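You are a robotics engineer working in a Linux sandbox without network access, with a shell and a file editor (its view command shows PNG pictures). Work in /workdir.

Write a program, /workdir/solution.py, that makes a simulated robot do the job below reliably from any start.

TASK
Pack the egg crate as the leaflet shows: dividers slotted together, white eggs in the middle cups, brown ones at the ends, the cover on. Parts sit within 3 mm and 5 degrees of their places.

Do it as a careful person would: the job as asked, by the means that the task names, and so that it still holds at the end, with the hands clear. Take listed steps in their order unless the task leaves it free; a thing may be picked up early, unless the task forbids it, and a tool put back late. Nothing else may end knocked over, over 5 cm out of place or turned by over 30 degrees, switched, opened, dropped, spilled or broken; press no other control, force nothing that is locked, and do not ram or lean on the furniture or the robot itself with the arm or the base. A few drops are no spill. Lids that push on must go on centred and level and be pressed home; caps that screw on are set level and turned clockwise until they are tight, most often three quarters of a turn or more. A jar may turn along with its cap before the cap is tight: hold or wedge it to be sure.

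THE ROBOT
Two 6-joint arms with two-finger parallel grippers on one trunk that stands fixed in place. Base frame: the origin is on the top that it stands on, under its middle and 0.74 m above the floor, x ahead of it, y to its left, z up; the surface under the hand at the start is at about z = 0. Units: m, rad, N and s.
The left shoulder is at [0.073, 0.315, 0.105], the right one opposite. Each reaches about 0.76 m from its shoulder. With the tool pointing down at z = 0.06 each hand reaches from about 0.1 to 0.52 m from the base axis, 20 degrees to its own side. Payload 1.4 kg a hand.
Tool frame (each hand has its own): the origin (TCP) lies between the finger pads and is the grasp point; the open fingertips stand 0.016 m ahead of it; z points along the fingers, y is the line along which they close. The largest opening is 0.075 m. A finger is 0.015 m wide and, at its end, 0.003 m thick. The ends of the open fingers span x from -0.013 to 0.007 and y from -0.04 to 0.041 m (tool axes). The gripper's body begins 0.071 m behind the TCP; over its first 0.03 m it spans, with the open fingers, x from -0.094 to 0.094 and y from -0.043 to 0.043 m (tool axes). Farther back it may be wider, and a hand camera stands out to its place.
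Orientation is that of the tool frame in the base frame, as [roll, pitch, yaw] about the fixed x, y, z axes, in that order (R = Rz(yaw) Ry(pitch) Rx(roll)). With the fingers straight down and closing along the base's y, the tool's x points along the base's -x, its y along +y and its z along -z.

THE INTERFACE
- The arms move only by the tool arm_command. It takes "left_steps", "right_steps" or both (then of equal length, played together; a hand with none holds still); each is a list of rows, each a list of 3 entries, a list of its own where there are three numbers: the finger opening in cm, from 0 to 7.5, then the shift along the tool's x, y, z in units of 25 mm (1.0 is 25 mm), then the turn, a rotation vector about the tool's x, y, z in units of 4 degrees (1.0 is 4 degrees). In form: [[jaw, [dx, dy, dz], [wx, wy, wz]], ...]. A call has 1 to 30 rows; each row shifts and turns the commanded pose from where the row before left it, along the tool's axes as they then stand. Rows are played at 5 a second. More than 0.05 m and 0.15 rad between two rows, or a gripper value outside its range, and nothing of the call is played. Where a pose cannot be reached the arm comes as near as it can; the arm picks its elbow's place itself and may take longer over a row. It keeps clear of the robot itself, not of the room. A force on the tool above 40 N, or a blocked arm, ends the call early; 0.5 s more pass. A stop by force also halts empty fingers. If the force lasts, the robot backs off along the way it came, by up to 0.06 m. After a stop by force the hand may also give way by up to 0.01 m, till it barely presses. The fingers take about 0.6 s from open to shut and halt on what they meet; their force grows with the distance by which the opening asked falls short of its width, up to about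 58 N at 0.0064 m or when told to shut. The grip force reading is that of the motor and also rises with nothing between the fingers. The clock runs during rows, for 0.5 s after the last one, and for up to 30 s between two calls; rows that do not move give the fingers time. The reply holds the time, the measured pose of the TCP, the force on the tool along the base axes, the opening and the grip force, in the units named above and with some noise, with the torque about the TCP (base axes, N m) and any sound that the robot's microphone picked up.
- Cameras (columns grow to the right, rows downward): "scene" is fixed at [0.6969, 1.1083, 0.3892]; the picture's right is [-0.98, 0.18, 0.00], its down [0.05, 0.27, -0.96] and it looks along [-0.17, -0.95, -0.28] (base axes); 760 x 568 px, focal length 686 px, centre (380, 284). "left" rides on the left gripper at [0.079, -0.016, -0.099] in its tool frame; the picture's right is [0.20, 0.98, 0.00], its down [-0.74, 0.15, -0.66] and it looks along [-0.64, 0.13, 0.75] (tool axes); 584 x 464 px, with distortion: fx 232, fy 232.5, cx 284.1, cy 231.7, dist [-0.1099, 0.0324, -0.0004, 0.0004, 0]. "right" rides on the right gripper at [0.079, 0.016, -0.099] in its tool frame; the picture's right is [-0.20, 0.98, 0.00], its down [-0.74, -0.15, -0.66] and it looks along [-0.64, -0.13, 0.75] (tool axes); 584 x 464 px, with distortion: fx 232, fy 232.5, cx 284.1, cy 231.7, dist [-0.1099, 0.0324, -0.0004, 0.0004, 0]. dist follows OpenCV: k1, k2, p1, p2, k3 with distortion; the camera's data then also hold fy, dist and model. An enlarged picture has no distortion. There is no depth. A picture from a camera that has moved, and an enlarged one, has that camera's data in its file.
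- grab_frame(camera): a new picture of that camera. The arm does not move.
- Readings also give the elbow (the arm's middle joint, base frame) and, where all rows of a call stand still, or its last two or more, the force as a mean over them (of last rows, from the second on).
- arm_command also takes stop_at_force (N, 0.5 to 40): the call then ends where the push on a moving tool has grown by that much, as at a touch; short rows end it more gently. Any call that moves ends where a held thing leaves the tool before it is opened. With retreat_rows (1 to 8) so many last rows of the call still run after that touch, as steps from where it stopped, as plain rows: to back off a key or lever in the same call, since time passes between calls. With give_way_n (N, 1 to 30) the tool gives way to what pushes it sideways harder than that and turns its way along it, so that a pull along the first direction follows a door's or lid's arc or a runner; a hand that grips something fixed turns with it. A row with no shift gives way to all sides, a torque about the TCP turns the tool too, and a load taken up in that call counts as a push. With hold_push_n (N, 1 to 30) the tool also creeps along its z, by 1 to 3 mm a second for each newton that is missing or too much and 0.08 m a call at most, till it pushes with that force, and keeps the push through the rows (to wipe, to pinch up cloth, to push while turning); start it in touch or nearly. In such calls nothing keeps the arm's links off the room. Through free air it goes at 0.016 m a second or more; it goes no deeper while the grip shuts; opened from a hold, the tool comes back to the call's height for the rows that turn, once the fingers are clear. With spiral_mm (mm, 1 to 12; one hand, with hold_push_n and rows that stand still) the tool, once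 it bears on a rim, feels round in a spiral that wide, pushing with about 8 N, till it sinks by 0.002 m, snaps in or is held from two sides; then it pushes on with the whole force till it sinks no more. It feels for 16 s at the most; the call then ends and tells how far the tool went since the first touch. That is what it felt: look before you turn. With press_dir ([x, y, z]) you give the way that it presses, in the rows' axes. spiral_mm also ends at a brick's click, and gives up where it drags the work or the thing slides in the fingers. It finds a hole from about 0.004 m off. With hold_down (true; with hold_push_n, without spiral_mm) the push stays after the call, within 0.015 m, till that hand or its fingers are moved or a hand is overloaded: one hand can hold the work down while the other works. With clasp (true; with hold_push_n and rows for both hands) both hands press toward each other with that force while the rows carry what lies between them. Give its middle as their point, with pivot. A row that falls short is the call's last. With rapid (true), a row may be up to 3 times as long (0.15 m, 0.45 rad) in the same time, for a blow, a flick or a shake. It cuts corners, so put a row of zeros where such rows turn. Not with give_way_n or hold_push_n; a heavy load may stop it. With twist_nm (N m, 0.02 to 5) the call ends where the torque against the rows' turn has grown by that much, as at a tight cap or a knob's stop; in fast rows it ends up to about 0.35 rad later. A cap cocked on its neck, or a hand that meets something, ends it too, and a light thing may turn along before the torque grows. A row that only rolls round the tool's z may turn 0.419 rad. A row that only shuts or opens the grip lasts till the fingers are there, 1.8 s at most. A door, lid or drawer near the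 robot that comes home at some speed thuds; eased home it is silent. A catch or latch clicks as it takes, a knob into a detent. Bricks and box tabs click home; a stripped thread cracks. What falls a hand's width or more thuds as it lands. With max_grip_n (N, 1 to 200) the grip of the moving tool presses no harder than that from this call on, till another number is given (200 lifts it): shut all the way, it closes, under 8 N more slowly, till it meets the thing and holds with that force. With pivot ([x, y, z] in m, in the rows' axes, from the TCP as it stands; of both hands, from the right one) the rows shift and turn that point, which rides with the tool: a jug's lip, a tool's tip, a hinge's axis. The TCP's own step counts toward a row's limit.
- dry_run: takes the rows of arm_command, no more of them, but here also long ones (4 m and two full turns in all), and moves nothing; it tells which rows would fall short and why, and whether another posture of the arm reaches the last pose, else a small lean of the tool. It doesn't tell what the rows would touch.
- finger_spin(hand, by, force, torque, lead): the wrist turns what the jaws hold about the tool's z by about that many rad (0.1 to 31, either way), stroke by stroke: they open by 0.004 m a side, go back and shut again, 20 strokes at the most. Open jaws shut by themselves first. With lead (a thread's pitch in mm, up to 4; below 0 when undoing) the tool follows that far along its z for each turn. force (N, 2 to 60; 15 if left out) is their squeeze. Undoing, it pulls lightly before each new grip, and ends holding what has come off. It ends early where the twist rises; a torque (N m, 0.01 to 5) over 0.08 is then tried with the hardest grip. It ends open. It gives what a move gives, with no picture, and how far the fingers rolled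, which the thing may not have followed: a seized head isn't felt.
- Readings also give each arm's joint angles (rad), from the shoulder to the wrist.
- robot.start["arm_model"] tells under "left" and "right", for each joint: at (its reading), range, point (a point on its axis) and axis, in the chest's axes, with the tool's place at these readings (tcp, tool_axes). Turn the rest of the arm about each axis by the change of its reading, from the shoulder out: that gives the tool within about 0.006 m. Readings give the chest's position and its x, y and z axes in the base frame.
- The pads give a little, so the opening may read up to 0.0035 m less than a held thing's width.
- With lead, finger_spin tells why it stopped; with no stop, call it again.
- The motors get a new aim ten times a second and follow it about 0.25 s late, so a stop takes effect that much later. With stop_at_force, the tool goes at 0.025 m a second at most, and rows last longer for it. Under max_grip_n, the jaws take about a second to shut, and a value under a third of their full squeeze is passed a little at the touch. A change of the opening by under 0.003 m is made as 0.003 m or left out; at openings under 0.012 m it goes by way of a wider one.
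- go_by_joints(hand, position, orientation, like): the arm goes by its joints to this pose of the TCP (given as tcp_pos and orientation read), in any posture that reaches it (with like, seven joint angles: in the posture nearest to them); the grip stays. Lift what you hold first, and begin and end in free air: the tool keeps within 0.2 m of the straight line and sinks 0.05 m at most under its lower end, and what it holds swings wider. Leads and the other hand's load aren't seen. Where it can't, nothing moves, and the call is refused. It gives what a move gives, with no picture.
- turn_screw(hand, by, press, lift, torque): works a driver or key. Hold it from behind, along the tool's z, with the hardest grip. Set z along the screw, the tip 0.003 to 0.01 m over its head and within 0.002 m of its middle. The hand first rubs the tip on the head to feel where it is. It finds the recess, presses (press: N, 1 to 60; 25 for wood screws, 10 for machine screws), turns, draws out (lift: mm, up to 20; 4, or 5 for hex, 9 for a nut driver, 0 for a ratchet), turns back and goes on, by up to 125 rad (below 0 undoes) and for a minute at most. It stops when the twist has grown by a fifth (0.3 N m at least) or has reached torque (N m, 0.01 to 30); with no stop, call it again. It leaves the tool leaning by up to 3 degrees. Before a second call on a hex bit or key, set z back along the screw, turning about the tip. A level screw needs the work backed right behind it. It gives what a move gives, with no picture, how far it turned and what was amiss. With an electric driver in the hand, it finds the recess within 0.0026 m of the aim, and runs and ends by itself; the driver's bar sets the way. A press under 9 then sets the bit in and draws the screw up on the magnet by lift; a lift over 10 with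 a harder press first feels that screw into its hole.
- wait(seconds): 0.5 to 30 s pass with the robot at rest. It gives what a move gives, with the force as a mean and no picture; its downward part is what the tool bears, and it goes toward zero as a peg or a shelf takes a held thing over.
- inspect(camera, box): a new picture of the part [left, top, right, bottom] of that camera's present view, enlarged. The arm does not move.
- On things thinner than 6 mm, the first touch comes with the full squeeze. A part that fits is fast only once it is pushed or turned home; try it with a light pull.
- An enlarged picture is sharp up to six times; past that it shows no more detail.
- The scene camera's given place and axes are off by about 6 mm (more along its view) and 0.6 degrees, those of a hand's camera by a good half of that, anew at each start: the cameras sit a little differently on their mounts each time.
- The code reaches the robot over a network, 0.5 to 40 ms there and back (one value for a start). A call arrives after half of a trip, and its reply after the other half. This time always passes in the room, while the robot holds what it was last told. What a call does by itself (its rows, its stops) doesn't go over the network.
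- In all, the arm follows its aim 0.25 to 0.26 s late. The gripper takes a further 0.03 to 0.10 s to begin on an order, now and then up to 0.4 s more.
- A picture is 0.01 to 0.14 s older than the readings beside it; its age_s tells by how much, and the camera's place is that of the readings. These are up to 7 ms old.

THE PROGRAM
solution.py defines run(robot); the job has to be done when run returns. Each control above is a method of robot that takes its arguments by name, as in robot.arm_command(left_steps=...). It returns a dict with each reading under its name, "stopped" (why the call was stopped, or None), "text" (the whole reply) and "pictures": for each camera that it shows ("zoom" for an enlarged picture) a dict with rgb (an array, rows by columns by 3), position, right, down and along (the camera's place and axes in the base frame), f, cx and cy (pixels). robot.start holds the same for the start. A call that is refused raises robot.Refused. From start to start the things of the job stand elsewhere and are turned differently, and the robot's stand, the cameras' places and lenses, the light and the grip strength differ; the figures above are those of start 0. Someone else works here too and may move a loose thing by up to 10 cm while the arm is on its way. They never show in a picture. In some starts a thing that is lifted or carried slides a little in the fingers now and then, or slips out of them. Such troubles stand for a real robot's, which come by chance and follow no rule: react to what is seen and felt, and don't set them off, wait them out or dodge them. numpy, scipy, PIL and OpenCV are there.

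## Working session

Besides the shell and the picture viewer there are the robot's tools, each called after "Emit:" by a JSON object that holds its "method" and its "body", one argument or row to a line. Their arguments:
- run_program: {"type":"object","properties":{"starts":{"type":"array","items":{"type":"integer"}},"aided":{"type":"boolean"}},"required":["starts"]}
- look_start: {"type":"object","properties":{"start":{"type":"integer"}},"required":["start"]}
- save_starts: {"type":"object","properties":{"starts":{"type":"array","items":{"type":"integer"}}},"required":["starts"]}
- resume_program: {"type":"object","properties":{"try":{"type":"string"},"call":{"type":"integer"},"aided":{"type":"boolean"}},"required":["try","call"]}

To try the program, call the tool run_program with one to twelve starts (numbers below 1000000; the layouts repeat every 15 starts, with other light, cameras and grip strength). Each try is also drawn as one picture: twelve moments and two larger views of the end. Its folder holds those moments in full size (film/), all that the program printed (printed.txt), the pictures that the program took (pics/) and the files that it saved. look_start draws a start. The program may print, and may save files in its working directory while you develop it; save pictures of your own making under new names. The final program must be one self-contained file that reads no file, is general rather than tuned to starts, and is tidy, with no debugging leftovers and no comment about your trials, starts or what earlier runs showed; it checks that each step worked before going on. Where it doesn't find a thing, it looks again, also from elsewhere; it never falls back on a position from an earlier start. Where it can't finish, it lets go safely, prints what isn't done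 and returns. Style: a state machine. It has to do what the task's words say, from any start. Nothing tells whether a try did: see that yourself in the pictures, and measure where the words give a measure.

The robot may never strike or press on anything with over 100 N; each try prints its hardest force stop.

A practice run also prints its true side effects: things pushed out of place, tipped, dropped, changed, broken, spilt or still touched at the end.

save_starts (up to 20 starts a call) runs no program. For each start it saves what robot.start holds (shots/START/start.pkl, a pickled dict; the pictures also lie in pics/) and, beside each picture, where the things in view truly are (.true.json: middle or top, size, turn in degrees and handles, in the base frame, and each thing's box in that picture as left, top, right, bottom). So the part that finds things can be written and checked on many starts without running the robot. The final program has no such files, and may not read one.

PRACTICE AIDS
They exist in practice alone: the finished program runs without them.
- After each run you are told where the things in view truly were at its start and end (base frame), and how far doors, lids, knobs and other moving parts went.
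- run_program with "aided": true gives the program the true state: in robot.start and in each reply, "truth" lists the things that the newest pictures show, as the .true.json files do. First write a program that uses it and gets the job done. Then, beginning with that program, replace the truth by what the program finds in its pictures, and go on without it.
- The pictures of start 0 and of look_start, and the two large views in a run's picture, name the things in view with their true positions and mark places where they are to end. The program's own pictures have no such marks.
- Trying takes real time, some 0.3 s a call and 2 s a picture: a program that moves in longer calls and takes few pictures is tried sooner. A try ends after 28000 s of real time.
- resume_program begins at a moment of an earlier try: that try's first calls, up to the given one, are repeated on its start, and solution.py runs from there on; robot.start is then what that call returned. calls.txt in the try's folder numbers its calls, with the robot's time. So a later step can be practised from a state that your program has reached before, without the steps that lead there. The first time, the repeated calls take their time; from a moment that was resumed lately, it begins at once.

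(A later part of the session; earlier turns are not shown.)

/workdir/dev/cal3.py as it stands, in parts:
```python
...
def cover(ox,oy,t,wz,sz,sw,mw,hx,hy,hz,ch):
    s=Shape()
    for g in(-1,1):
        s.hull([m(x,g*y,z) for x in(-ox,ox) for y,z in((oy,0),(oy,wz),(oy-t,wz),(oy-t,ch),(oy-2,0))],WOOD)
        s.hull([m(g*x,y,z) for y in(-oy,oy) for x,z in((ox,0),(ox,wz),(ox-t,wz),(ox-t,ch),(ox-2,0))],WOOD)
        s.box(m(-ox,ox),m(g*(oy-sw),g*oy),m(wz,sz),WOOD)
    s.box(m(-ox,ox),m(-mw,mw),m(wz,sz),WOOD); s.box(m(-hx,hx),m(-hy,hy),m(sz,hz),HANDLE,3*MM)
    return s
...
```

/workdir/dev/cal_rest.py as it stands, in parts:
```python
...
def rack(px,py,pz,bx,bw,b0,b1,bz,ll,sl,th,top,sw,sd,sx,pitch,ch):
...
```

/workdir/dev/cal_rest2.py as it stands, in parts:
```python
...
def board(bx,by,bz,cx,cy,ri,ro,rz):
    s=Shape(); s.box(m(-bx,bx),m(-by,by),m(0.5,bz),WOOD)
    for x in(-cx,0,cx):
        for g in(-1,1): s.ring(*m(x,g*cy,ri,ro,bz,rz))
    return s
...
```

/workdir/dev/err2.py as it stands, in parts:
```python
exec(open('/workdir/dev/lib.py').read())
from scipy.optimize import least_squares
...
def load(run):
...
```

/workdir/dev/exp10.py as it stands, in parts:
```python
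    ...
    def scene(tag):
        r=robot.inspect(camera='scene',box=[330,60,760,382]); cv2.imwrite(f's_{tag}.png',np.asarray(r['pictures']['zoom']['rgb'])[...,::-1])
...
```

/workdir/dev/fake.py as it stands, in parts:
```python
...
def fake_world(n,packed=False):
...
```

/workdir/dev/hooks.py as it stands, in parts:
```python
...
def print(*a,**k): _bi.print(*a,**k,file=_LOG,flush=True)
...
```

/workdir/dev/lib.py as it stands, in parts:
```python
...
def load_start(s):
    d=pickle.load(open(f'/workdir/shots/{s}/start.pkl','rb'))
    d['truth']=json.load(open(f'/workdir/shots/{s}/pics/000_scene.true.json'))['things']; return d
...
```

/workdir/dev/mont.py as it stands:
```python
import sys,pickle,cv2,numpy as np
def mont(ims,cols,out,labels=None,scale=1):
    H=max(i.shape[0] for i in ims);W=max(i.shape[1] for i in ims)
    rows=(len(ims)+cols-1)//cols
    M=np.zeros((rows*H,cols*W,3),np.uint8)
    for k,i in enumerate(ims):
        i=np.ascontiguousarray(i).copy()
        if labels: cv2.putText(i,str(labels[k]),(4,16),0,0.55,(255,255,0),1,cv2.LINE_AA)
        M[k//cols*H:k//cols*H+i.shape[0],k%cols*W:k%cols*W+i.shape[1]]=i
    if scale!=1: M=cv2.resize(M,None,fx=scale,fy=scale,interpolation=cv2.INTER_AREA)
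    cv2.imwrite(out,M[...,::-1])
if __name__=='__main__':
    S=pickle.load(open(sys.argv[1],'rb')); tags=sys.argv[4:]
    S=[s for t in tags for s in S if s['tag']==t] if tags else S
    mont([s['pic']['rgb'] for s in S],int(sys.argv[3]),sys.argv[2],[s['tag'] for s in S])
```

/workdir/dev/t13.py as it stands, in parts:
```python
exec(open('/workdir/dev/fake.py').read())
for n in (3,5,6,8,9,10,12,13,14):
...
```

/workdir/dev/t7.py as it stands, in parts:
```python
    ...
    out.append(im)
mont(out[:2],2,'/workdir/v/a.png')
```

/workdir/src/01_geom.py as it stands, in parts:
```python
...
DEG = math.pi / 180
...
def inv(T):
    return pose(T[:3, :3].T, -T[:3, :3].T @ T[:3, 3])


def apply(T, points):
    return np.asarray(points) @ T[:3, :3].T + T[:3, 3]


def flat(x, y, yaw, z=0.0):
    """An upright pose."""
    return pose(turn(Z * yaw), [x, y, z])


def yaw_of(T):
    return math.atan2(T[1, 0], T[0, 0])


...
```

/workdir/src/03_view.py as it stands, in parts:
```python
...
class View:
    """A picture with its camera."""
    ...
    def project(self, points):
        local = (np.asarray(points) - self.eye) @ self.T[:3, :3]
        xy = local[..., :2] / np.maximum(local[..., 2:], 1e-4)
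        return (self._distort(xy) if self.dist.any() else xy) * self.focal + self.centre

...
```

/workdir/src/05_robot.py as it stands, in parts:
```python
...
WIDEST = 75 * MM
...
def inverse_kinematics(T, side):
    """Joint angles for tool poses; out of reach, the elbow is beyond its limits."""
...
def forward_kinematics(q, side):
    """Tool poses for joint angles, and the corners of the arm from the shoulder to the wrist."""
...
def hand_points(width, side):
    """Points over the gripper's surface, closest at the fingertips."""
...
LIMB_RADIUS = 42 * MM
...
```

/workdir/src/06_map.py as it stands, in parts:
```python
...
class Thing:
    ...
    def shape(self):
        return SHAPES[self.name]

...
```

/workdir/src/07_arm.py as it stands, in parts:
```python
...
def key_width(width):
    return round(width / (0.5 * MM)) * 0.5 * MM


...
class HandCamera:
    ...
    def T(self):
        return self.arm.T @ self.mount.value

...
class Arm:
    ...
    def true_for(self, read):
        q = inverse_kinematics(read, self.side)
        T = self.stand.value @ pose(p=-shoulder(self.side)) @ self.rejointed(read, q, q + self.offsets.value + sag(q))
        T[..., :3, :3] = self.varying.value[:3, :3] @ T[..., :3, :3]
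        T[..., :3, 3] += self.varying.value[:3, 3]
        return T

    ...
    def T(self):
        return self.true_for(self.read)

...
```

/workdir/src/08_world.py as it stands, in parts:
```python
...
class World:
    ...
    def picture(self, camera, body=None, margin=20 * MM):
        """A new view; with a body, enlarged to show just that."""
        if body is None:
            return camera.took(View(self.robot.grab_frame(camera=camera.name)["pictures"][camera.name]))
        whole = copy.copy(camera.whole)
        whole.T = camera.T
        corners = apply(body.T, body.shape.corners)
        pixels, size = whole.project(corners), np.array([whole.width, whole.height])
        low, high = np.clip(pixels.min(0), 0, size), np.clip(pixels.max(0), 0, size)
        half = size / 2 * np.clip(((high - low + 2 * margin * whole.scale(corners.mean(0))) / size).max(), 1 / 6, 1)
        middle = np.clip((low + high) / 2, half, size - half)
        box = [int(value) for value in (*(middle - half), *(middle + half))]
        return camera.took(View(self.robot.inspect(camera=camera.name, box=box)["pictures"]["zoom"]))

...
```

View /workdir/runs/042_start41/film.png

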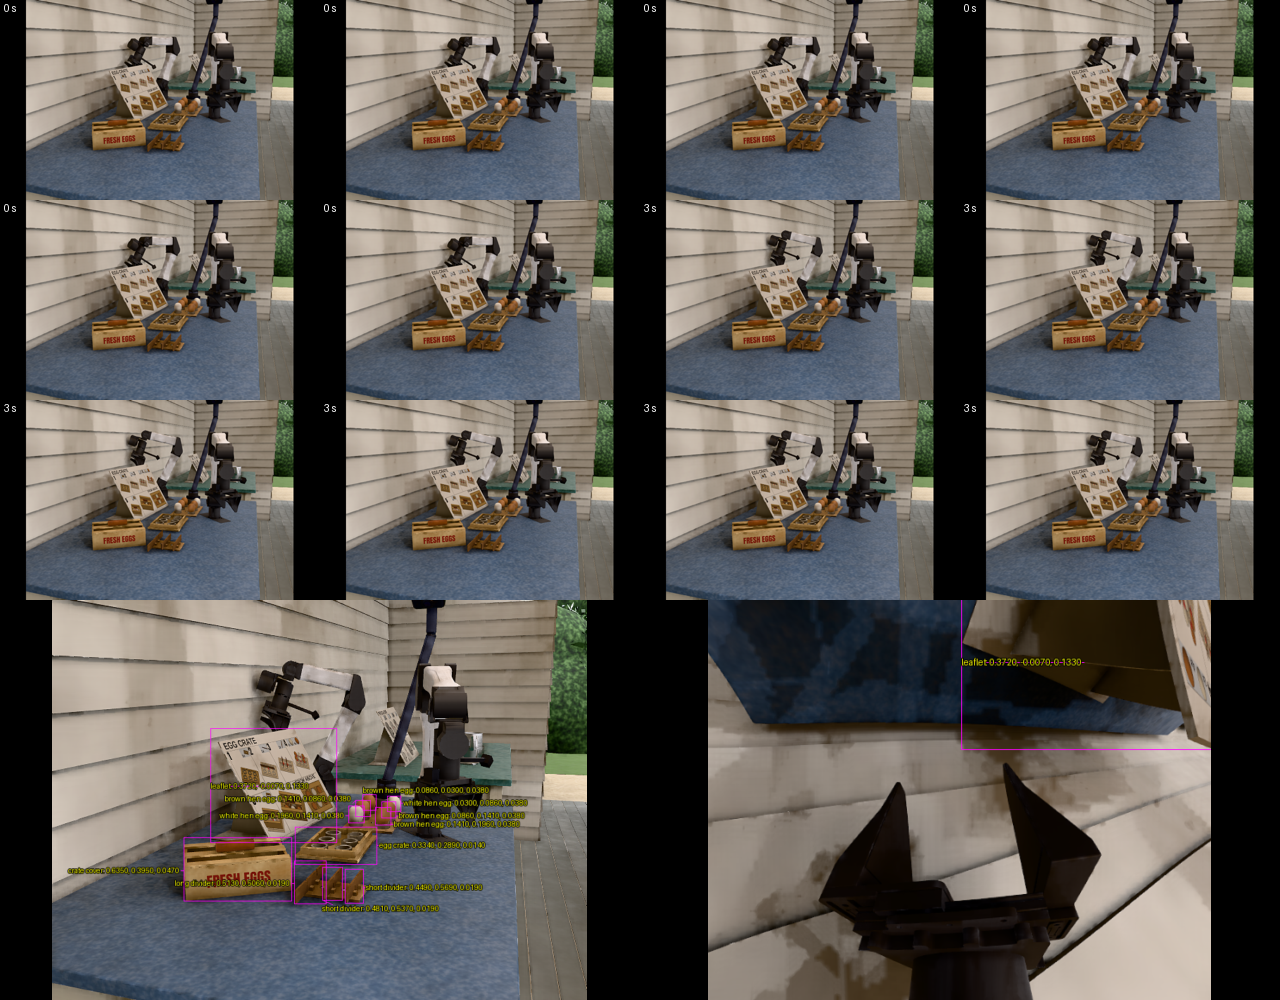

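```bash
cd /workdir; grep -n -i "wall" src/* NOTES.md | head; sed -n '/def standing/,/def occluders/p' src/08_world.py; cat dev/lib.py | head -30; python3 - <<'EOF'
import json,glob
for n in range(0,30):
    f=glob.glob(f'/workdir/shots/{n}/pics/*scene.json')
    if f:
        j=json.load(open(f[0])); print(n,[round(x,2) for x in j['position']],[round(x,2) for x in j['along']],end=' | ')
EOF
```

```text
src/04_parts.py:8:CRATE_FEET, FLOOR_Z, WALL_Z = mm(3, 8, 24)
src/04_parts.py:61:    wall = ((0, 0), (0, 66), (6, 66), (6, 2.6), (3, 0))
src/04_parts.py:63:        shape.hull([mm(x, s * (74.5 - d), z) for x in (-104.5, 104.5) for d, z in wall], WOOD)
src/04_parts.py:64:        shape.hull([mm(s * (104.5 - d), y, z) for y in (-74.5, 74.5) for d, z in wall], WOOD)
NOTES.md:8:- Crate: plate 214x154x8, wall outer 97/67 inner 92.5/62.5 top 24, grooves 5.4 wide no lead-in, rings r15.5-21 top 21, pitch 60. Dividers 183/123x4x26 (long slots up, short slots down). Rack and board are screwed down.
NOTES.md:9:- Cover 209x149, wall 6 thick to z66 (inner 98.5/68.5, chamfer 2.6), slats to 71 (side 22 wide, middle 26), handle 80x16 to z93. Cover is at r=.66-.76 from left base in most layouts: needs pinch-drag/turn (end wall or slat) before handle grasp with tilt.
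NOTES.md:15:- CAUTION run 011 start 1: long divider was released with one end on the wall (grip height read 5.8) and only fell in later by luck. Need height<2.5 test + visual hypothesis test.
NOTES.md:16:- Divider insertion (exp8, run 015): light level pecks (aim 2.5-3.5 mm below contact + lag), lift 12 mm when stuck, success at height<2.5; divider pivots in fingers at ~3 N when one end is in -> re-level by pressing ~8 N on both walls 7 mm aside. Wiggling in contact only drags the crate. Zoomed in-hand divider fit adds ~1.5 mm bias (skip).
    def standing(self, *but):
        return [thing.body() for thing in self.things if thing.known and thing not in but] + TRUNK

    def obstacles(self, arm, *but):
        """What this arm and its load must keep clear of."""
        return self.standing(arm.load, *but) + self.other(arm).bodies(ARM_SPACING)

    def occluders(self, view, *but):
import glob,pickle,json,sys,time
for _f in sorted(glob.glob('/workdir/src/[01]*.py')):
    exec(compile(open(_f).read(),_f,'exec'))
sys.path.insert(0,'/workdir/dev')
from mont import mont
np.set_printoptions(precision=3,suppress=True,linewidth=170)
def load_shots(run): return {s['tag']:s for s in pickle.load(open(glob.glob(f'/workdir/runs/{run:03d}_*/shots.pkl')[0],'rb'))}
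def draw(view,bodies,k=1,others=(),crop=None,found=True):
    im=cv2.resize(view.rgb,None,fx=k,fy=k,interpolation=cv2.INTER_CUBIC) if k!=1 else view.rgb.copy()
    for b in bodies:
        e=Edges(view,b,[o for o in list(bodies)+list(others) if o is not b])
        if not len(e): continue
        px=view.project(apply(b.T,e.points)); f,m=e.search(b.T,1.5,0.6)
        for p,q,mm in zip(px,f,m):
            ok=mm>0.4 and np.linalg.norm(p-q)<1.05
            c=(p+0.5)*k-0.5
            cv2.circle(im,(int(c[0]*16),int(c[1]*16)),14,(0,255,0) if ok else (255,0,0),-1,cv2.LINE_AA,4)
    if crop: im=im[crop[1]*k:crop[3]*k,crop[0]*k:crop[2]*k]
    return im
def truth_T(th,z=0): return flat(th['centre'][0],th['centre'][1],th['yaw']*DEG,z)
def fmt(d): return f'{np.round(d[:3]*1e3,1)}mm {np.round(d[3:]/DEG,2)}deg'
def calibrate(make,par,items,prior,fixed=(),rounds=4,others=lambda it:(),verbose=True):
    """items: list of dict(view,T). Bundle-adjust shape parameters."""
    names=[k for k in par if k not in fixed]
    for rnd in range(rounds):
        sh=make(**par); shs=[make(**{**par,k:par[k]+0.002}) for k in names]
        n=len(names); H=np.eye(n)/3**2; g=np.zeros(n)
        for it in items:
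            v=it['view']
            f=fit_pose([v],Body(sh,it['T']),prior,others(it),reaches=(4,2,1.5) if rnd<2 else (2,1.5)); it['T']=T=f.T; it['fit']=f
0 [0.7, 1.11, 0.39] [-0.17, -0.95, -0.28] | 1 [0.68, 1.47, 0.69] [-0.16, -0.9, -0.41] | 2 [0.91, 1.38, 0.72] [-0.27, -0.87, -0.41] | 3 [0.88, 1.42, 0.75] [-0.24, -0.86, -0.44] | 4 [0.86, 1.14, 0.37] [-0.4, -0.89, -0.23] | 5 [0.56, 1.1, 0.48] [-0.14, -0.91, -0.39] | 6 [0.67, 1.47, 0.64] [-0.17, -0.91, -0.38] | 7 [-0.4, -0.4, 0.48] [0.8, 0.48, -0.37] | 8 [0.04, 0.59, 1.01] [0.28, -0.47, -0.84] | 9 [-0.94, -0.18, 0.43] [0.93, 0.29, -0.2] | 10 [0.92, 1.35, 0.75] [-0.26, -0.85, -0.45] | 11 [0.72, 1.11, 0.58] [-0.34, -0.81, -0.48] | 12 [0.78, 1.1, 0.46] [-0.3, -0.89, -0.35] | 13 [0.82, 0.96, 0.49] [-0.39, -0.83, -0.4] | 14 [0.77, 1.08, 0.42] [-0.3, -0.9, -0.32] | 15 [0.76, 1.04, 0.54] [-0.25, -0.86, -0.45] | 16 [-0.33, -0.34, 0.52] [0.68, 0.59, -0.44] | 17 [0.69, 1.52, 0.52] [-0.14, -0.95, -0.27] | 18 [0.61, 1.22, 0.5] [-0.11, -0.93, -0.36] | 19 [0.87, 1.14, 0.37] [-0.41, -0.88, -0.23] | 21 [-0.39, -0.28, 0.55] [0.75, 0.48, -0.45] | 22 [-1.18, -0.31, 0.9] [0.87, 0.23, -0.44] | 23 [-0.63, -1.43, 0.51] [0.52, 0.83, -0.21] | 24 [-1.27, -0.34, 0.65] [0.92, 0.24, -0.29] | 25 [1.13, 1.3, 0.58] [-0.45, -0.83, -0.33] | 26 [0.73, 1.15, 0.47] [-0.35, -0.86, -0.37] | 27 [0.65, 1.14, 0.51] [-0.14, -0.91, -0.39] | 28 [0.59, 1.08, 0.39] [-0.08, -0.96, -0.27] | 29 [-0.6, -0.18, 0.53] [0.83, 0.35, -0.43] | 
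```

```bash
cd /workdir; sed -n '/def load_start/,/^def /p' dev/lib.py | head -8; cat > dev/t14.py <<'EOF'
exec(open('/workdir/dev/lib.py').read())
ims=[]
ns=[0,1,2,3,4,5,7,8,9,11,12,13,14,22,23]
xs=np.arange(1.3,-0.7,-0.006); ys=np.arange(1.2,-1.2,-0.006)
G=np.stack(np.meshgrid(xs,ys,0.0,indexing='ij'),-1)[:,:,0]
for n in ns:
    s=load_start(n); v=View(s['pictures']['scene'])
    P=G.reshape(-1,3); px=v.project(P).astype(np.float32); z=((P-v.T[:3,3])@v.T[:3,2]); px[z<.05]=-9
    im=cv2.remap(v.rgb,px[:,0].reshape(G.shape[:2]),px[:,1].reshape(G.shape[:2]),cv2.INTER_LINEAR)
    def uv(x,y): return (int((1.2-y)/.006),int((1.3-x)/.006))
    for g in np.arange(-1,1.3,.5):
        cv2.line(im,uv(g,-2),uv(g,2),(255,255,0),1); cv2.line(im,uv(-2,g),uv(2,g),(255,255,0),1)
    for y in(-.3,.3): cv2.circle(im,uv(.06,y),5,(255,0,0),-1)
    cv2.putText(im,str(n),(5,20),0,.7,(255,0,255),2); ims.append(im)
while len(ims)%4: ims.append(ims[0]*0)
cv2.imwrite('/workdir/v/a.png',np.vstack([np.hstack(ims[k:k+4]) for k in range(0,len(ims),4)])[...,::-1])
EOF
python3 dev/t14.py
```

```text
def load_start(s):
    d=pickle.load(open(f'/workdir/shots/{s}/start.pkl','rb'))
    d['truth']=json.load(open(f'/workdir/shots/{s}/pics/000_scene.true.json'))['things']; return d
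def render(view,bodies,step=2):
```

View /workdir/v/a.png

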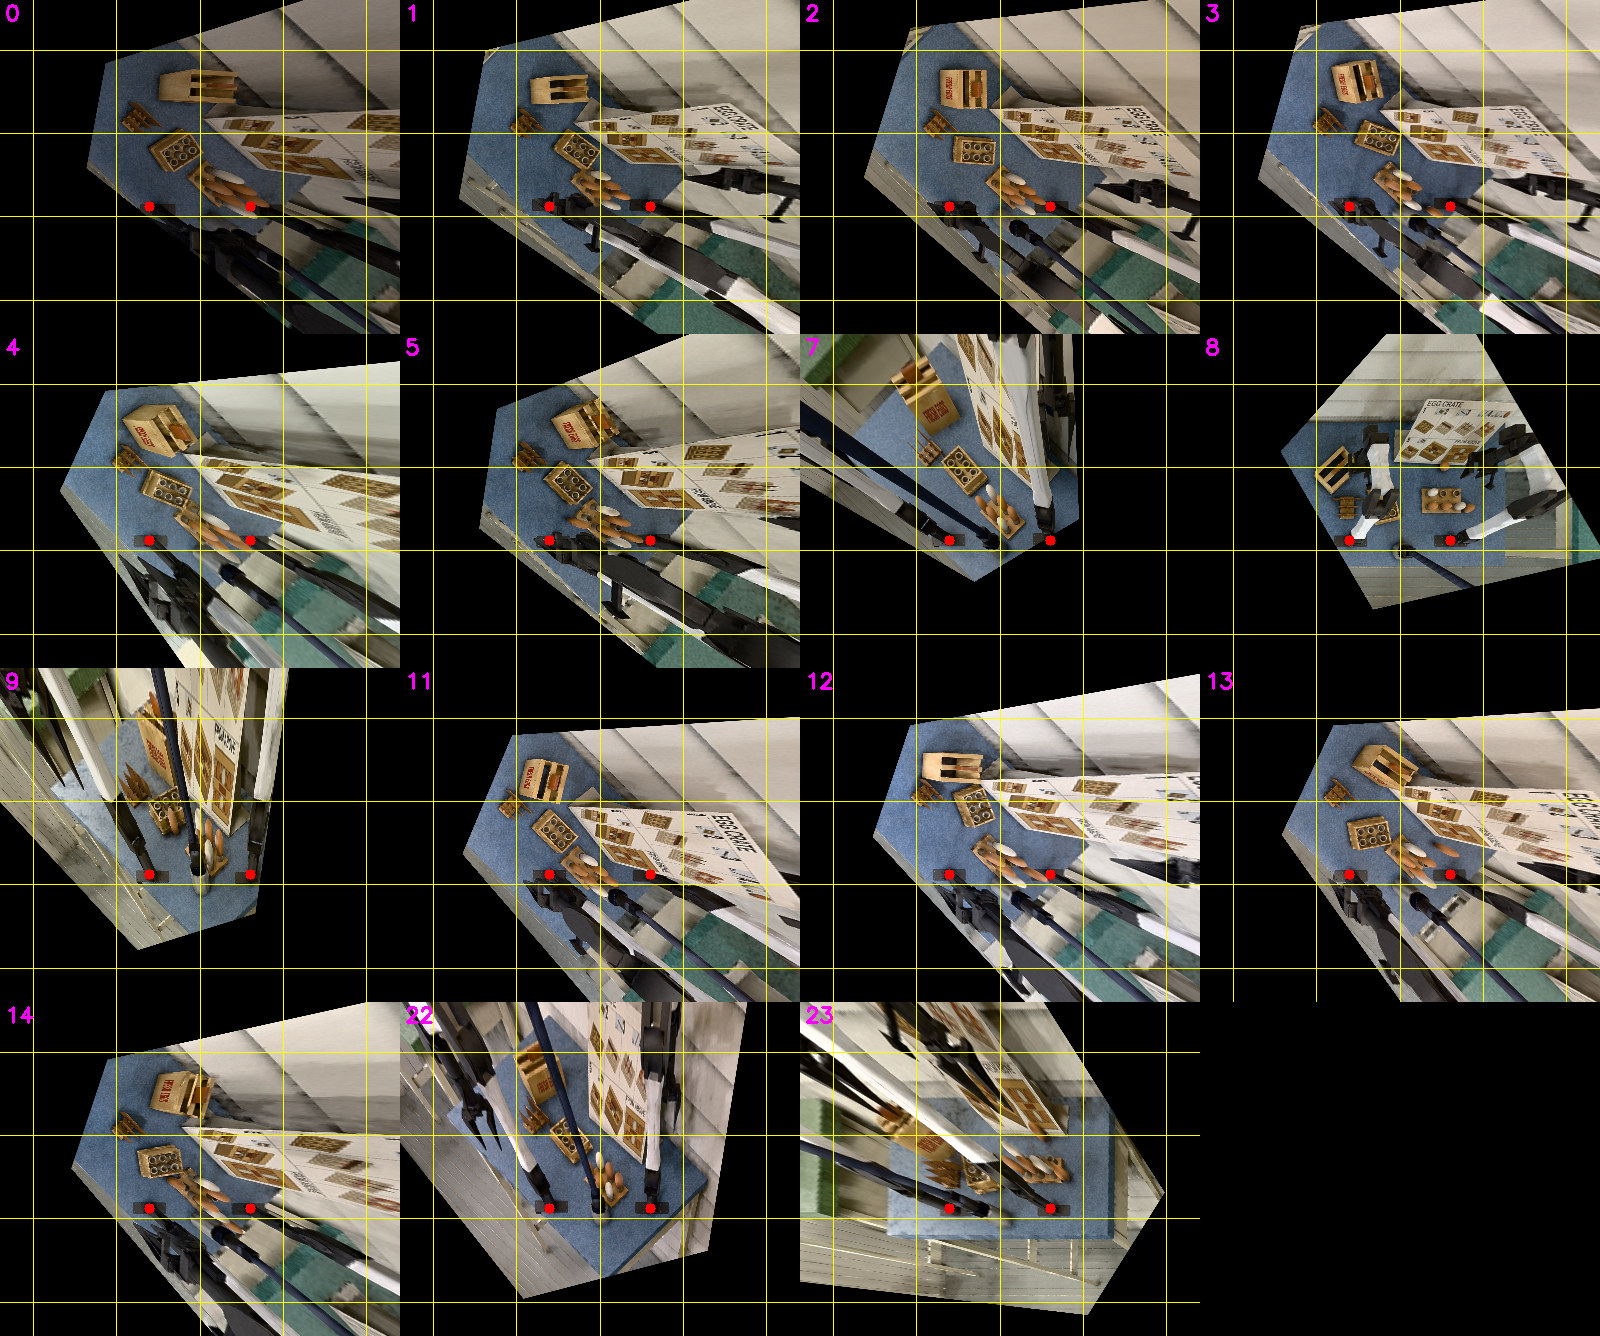

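```bash
cd /workdir; cat > dev/t14.py <<'EOF'
exec(open('/workdir/dev/fake.py').read())
ims=[]
ns=[0,1,2,3,4,5,6,7,8,10,11,12,13,14,22,23]
res=.004
us=np.arange(.75,-.45,-res); vs=np.arange(1.0,-0.6,-res)
G=np.stack(np.meshgrid(us,vs,0.0,indexing='ij'),-1)[:,:,0]
for n in ns:
    w=fake_world(n); w=w[0] if isinstance(w,tuple) else w
    s=load_start(n); v=View(s['pictures']['scene'])
    B=w.board.T; yaw=yaw_of(B); ax=np.array([math.cos(yaw),math.sin(yaw),0]); ax*=np.sign(ax@(w.rack.at-B[:3,3]))
    F=flat(B[0,3],B[1,3],math.atan2(ax[1],ax[0])-math.pi/2)
    print(n,f'yaw {yaw_of(F)/DEG:.0f}',*[f'{k} {np.round(apply(inv(F),p)[:2]*1e3)}' for k,p in (('base',np.zeros(3)),('rack',w.rack.at),('leaf',w.leaflet.at),('crate',w.crate.at),('cover',w.cover.at))],f'{math.remainder((yaw_of(w.leaflet.T)-yaw_of(F))/DEG+90,360):.0f}')
    P=apply(F,G.reshape(-1,3)); px=v.project(P).astype(np.float32); z=((P-v.T[:3,3])@v.T[:3,2]); px[z<.05]=-9
    im=cv2.remap(v.rgb,px[:,0].reshape(G.shape[:2]),px[:,1].reshape(G.shape[:2]),cv2.INTER_LINEAR)
    def uv(x,y): return (int((1-y)/res),int((.75-x)/res))
    for g in (-.3,0,.4,.5): cv2.line(im,uv(g,-2),uv(g,2),(255,255,0),1)
    for g in (-.4,0,.8): cv2.line(im,uv(-2,g),uv(2,g),(255,255,0),1)
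    for y in(-.3,.3): cv2.circle(im,uv(*apply(inv(F),np.array([.06,y,0]))[:2]),5,(255,0,0),-1)
    cv2.putText(im,str(n),(5,20),0,.7,(255,0,255),2); ims.append(im)
while len(ims)%4: ims.append(ims[0]*0)
cv2.imwrite('/workdir/v/a.png',np.vstack([np.hstack(ims[k:k+4]) for k in range(0,len(ims),4)])[...,::-1])
EOF
python3 dev/t14.py
```

```text
0 yaw -45 base [-151. -160.] rack [-40. 560.] leaf [340.  80.] crate [-16. 291.] cover [265. 502.] 2
1 yaw -45 base [-100. -160.] rack [-39. 561.] leaf [318. 153.] crate [ 77. 233.] cover [221. 592.] 9
2 yaw -45 base [-150. -110.] rack [-39. 561.] leaf [349. 197.] crate [  6. 307.] cover [197. 644.] 1
3 yaw -45 base [-100. -160.] rack [-39. 561.] leaf [340. 170.] crate [112. 284.] cover [234. 642.] 0
4 yaw -45 base [-100. -160.] rack [-39. 561.] leaf [315. 132.] crate [  3. 291.] cover [175. 622.] -3
5 yaw -45 base [-100. -160.] rack [-39. 561.] leaf [325.  82.] crate [ 28. 289.] cover [294. 486.] 3
6 yaw -45 base [-100. -160.] rack [-39. 561.] leaf [340. 118.] crate [114. 264.] cover [187. 593.] 2
7 yaw -45 base [-150. -110.] rack [-39. 561.] leaf [321. 161.] crate [ 29. 327.] cover [156. 680.] 4
8 yaw 0 base [-300.  240.] rack [-40. 560.] leaf [318.  69.] crate [-23. 344.] cover [165. 627.] -3
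10 yaw -45 base [-151. -160.] rack [-40. 560.] leaf [312.  78.] crate [ 45. 337.] cover [262. 586.] -8
11 yaw -45 base [   0. -161.] rack [-39. 559.] leaf [268.  98.] crate [ 32. 280.] cover [170. 568.] -6
12 yaw -45 base [-100. -160.] rack [-39. 561.] leaf [347. 183.] crate [117. 312.] cover [153. 605.] 1
13 yaw -45 base [-150. -110.] rack [-39. 561.] leaf [307. 172.] crate [-66. 272.] cover [242. 523.] 0
14 yaw -45 base [-100. -160.] rack [-39. 561.] leaf [306. 113.] crate [-36. 281.] cover [282. 523.] 1
22 yaw -45 base [-150. -110.] rack [-39. 561.] leaf [321. 161.] crate [ 29. 327.] cover [156. 680.] 4
23 yaw 0 base [-300.  240.] rack [-40. 560.] leaf [318.  69.] crate [-23. 344.] cover [165. 627.] -3
```

View /workdir/v/a.png

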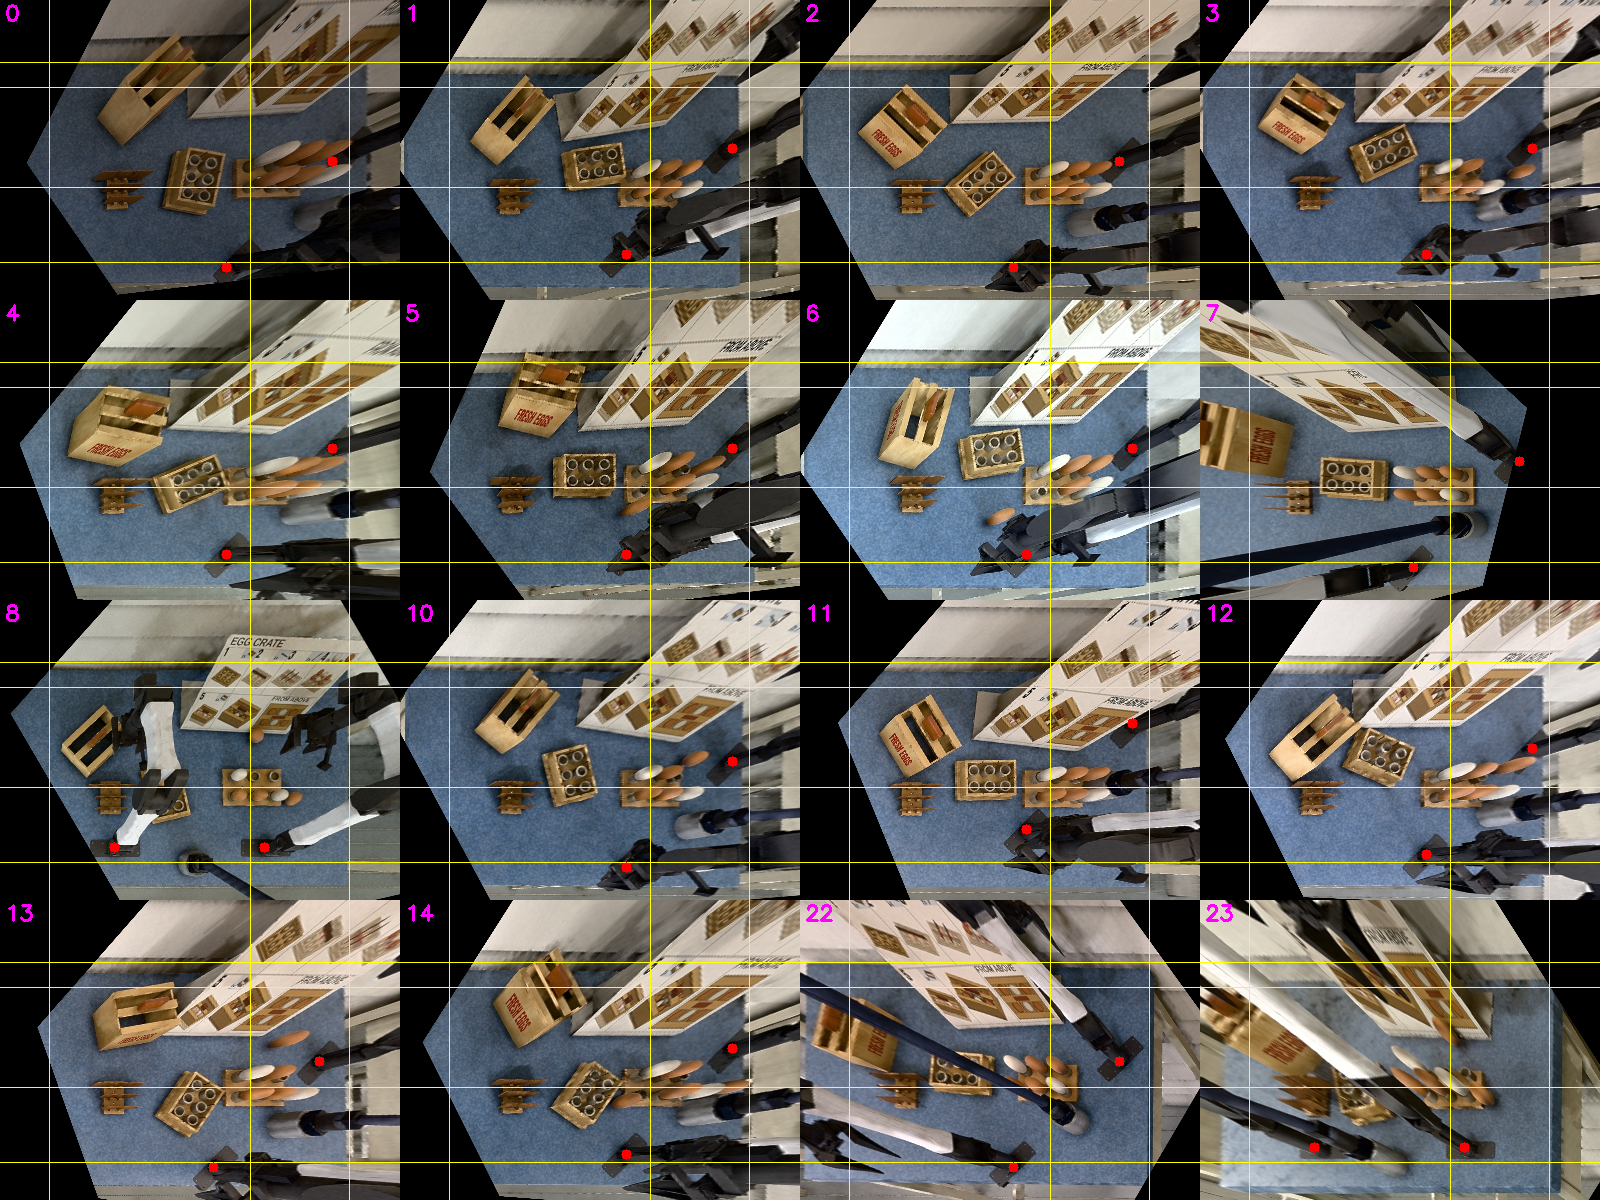

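```bash
cd /workdir; cat > dev/t15.py <<'EOF'
exec(open('/workdir/dev/fake.py').read())
w=fake_world(7); w=w[0] if isinstance(w,tuple) else w
n=np.array([1,-1,0])/2**.5; R=w.arms[1]
for q in ([-0.67,0.03,1.3,1.41,0,-0.12],[-0.77,0.02,1.26,1.4,0,-0.09],[-0.62,0.03,1.36,1.37,0,-0.15],[-0.53,0.07,1.34,1.4,0,-0.16],[-0.49,0.07,1.37,1.36,0,-0.2],[-.6,.03,1.27,1.37,0,-.16],[-.78,-.06,1.19,1.42,0,0],[-.78,0.01,.78,1.42,0,0]):
    q=np.array(q); T,c=forward_kinematics(q,-1); T=R.true_for(T); P=apply(T,hand_points(key_width(WIDEST),-1))
    k=((P-w.board.at)@n).argmax(); print(q,'hand u',round((P[k]-w.board.at)@n,3),'z',round(P[k,2],2),hand_points(key_width(WIDEST),-1)[k],'limbs',np.round((c[2:]-w.board.at)@n+LIMB_RADIUS,3))
for s in list(range(20))+list(range(21,30)):
    w=fake_world(s); w=w[0] if isinstance(w,tuple) else w
    yaw=yaw_of(w.board.T); n=np.array([-math.sin(yaw),math.cos(yaw),0]); n*=np.sign(n[0]); R=w.arms[1]
    print(s,f'{((apply(R.T,hand_points(key_width(WIDEST),-1))-w.board.at)@n).max():.3f} h{inverse_kinematics(R.read,-1)[0]/DEG:.0f}',end=' | ')
EOF
python3 dev/t15.py; cat src/08_world.py | sed -n 1,133p
```

```text
[-0.67  0.03  1.3   1.41  0.   -0.12] hand u 0.477 z 0.34 [-0.124 -0.042 -0.134] limbs [0.174 0.418 0.43 ]
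[-0.77  0.02  1.26  1.4   0.   -0.09] hand u 0.475 z 0.35 [-0.124 -0.042 -0.134] limbs [0.169 0.414 0.43 ]
[-0.62  0.03  1.36  1.37  0.   -0.15] hand u 0.478 z 0.32 [-0.124 -0.042 -0.134] limbs [0.178 0.419 0.429]
[-0.53  0.07  1.34  1.4   0.   -0.16] hand u 0.48 z 0.31 [-0.124 -0.042 -0.134] limbs [0.189 0.425 0.431]
[-0.49  0.07  1.37  1.36  0.   -0.2 ] hand u 0.479 z 0.3 [-0.124 -0.042 -0.134] limbs [0.19  0.423 0.43 ]
[-0.6   0.03  1.27  1.37  0.   -0.16] hand u 0.48 z 0.35 [-0.124 -0.042 -0.134] limbs [0.172 0.413 0.43 ]
[-0.78 -0.06  1.19  1.42  0.    0.  ] hand u 0.447 z 0.4 [-0.124 -0.042 -0.134] limbs [0.139 0.379 0.404]
[-0.78  0.01  0.78  1.42  0.    0.  ] hand u 0.459 z 0.43 [-0.09  -0.066 -0.054] limbs [0.139 0.349 0.396]
0 0.349 h11 | 1 0.400 h11 | 2 0.394 h0 | 3 0.443 h0 | 4 0.409 h1 | 5 0.409 h1 | 6 0.409 h1 | 7 0.438 h-15 | 8 0.223 h0 | 9 0.440 h-15 | 10 0.439 h-16 | 11 0.473 h10 | 12 0.444 h0 | 13 0.440 h-15 | 14 0.409 h1 | 15 0.349 h11 | 16 0.400 h11 | 17 0.394 h0 | 18 0.444 h0 | 19 0.409 h1 | 21 0.409 h1 | 22 0.438 h-15 | 23 0.222 h0 | 24 0.440 h-15 | 25 0.439 h-16 | 26 0.473 h10 | 27 0.444 h0 | 28 0.440 h-15 | 29 0.409 h1 | 

# ---------------------------------------------------------------- the scene

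FIT_DOUBT = spread(0.15 * MM, 0.06 * DEG)
EGGS, DIVIDERS = ("brown", "white", "egg"), ("long", "short")
EGG_PIVOT = mm(0, 0, -7.8)


def leaning(axes):
    """The pose on its cup of an egg with these axes."""
    return pose(axes, -EGG_PIVOT[2] * axes[:, 2] * (1, 1, 0))


def seat_doubt(kind, T, placed):
    """How closely a thing at pose T follows its slot or cup. An egg tilts about a point under its middle."""
    if kind in DIVIDERS:
        return turned(spread(mm(1, 0.4, 0.2), np.array([0.7 if placed else 2, 0.1, 0.5]) * DEG), T)
    if kind in EGGS:
        tilt = 3 * DEG + angle(T[:3, 2], Z) / 5 if placed else 1 * DEG
        return about(spread(0.15 * MM, tilt), T[:3, :3] @ -EGG_PIVOT)
    return resting(1 * MM, 0.5 * DEG)


class World:
    """The robot, its cameras and the things that it knows of. Until a cup of the egg board has been
    seen, a stand-in "egg" sits in it."""

    def __init__(self, robot):
        self.robot, self.chart, self.things = robot, Map(), []
        self.scene = SceneCamera(robot, self.chart)
        self.arms = [Arm(robot, self.chart, name) for name in SIDES]
        self.large = [self.add(name) for name in ("leaflet", "cover", "crate", "board", "rack")]
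        self.leaflet, self.cover, self.crate, self.board, self.rack = self.large
        self.slots = [Place(self.rack, kind, T) for kind, T in RACK_SLOTS]
        self.cups = [Place(self.board, "egg", pose(p=cup)) for cup in BOARD_CUPS]
        self.goals = [Place(self.crate, kind, T) for kind, T in CRATE_SLOTS]
        self.goals += [Place(self.crate, "brown" if cup[0] else "white", pose(p=cup)) for cup in CRATE_CUPS]
        self.goals.append(Place(self.crate, "cover", pose(p=Z * FLOOR_Z)))
        for place in self.slots + self.cups:
            self.seat(self.add(place.kind), place, place.offset)

    def add(self, name):
        self.things.append(Thing(self.chart, name))
        return self.things[-1]

    def seat(self, thing, place, T, placed=False):
        thing.put(place.holder, T, seat_doubt(thing.name, T, placed), place)

    def named(self, *names):
        return [thing for thing in self.things if thing.name in names and thing.found]

    def occupant(self, place):
        return next((thing for thing in self.things if thing.place is place and thing.found), None)

    def other(self, arm):
        return self.arms[arm is self.arms[0]]

    def contents(self, thing):
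        return [other for other in self.things if other.holder is thing and other.found]

    def whole(self, thing):
        """The shape of a thing with all that sits in it."""
        parts = [Body(part.shape, part.offset) for part in self.contents(thing)]
        return Group([Body(thing.shape, np.eye(4)), *parts]) if parts else thing.shape

    def standing(self, *but):
        return [thing.body() for thing in self.things if thing.known and thing not in but] + TRUNK

    def obstacles(self, arm, *but):
        """What this arm and its load must keep clear of."""
        return self.standing(arm.load, *but) + self.other(arm).bodies(ARM_SPACING)

    def occluders(self, view, *but):
        bodies = self.standing(*but)
        for arm in self.arms:
            if arm.camera is not view.camera:
                bodies += arm.bodies()
            elif arm not in but:
                bodies.append(arm.body())
        return bodies

    def picture(self, camera, body=None, margin=20 * MM):
        """A new view; with a body, enlarged to show just that."""
        if body is None:
            return camera.took(View(self.robot.grab_frame(camera=camera.name)["pictures"][camera.name]))
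        whole = copy.copy(camera.whole)
        whole.T = camera.T
        corners = apply(body.T, body.shape.corners)
        pixels, size = whole.project(corners), np.array([whole.width, whole.height])
        low, high = np.clip(pixels.min(0), 0, size), np.clip(pixels.max(0), 0, size)
        half = size / 2 * np.clip(((high - low + 2 * margin * whole.scale(corners.mean(0))) / size).max(), 1 / 6, 1)
        middle = np.clip((low + high) / 2, half, size - half)
        box = [int(value) for value in (*(middle - half), *(middle + half))]
        return camera.took(View(self.robot.inspect(camera=camera.name, box=box)["pictures"]["zoom"]))

    def search(self, view, frame, extra=0.0):
        """Finds a thing or a hand in a view, within its doubt and this much more."""
        view.T = view.camera.T
        doubt = self.chart.doubt(frame, view.camera) + extra
        body, contents = frame.body(), [] if frame in self.arms else self.contents(frame)
        others = self.occluders(view, frame, *contents)
        if not contents:
            return search_pose(view, body, doubt, others)
        T = search_pose(view, Body(self.whole(frame), body.T), doubt, others).T
        return self.fit_alone(view, frame, T, doubt, others)

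    def fit_alone(self, view, thing, T, doubt, others):
        """Fits a thing that lies about pose T by its own edges, without those of its contents."""
        others = others + [Body(part.shape, T @ part.offset) for part in self.contents(thing)]
        return fit_pose(view, Body(thing.shape, T), 2 * doubt, others, reaches=(2, 1.5))

    def accept(self, view, frame, fit, jump=None):
        """Enters a fit into the map. A thing that lies well outside its doubt is taken to have made a `jump`;
        if it is screwed down, the hand has."""
        noise = np.linalg.inv(fit.info + np.linalg.inv(spread(0.1, 1.0)))
        miss, noise = gap(frame.T, fit.T) + noise @ fit.pull, 9 * noise + FIT_DOUBT
        if jump is not None and miss @ np.linalg.solve(self.chart.doubt(frame, view.camera) + noise, miss) > 25:
            (view.camera.arm if frame in (self.board, self.rack) else frame).loosen(jump)
        self.chart.update(frame, view.camera, miss, noise)
        view.T = view.camera.T

    def observe(self, view, frame, least=0.5, jump=None):
        """Measures a thing or a hand in a view; tells whether it is there, or None if the view can't tell."""
        fit = self.search(view, frame)
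        if jump is not None and fit.support < least + 0.2 and fit.expected:
            wider = self.search(view, frame, jump)
            sunk = frame.place and wider.T[2, 3] < frame.place.T[2, 3] - 2 * MM
            fit = wider if wider.support > max(fit.support, least) + 0.12 and not sunk else fit
        if fit.support >= least:
            self.accept(view, frame, fit, jump)
            return True
        return False if fit.expected >= (30 if frame.name in EGGS else 120) else None
```

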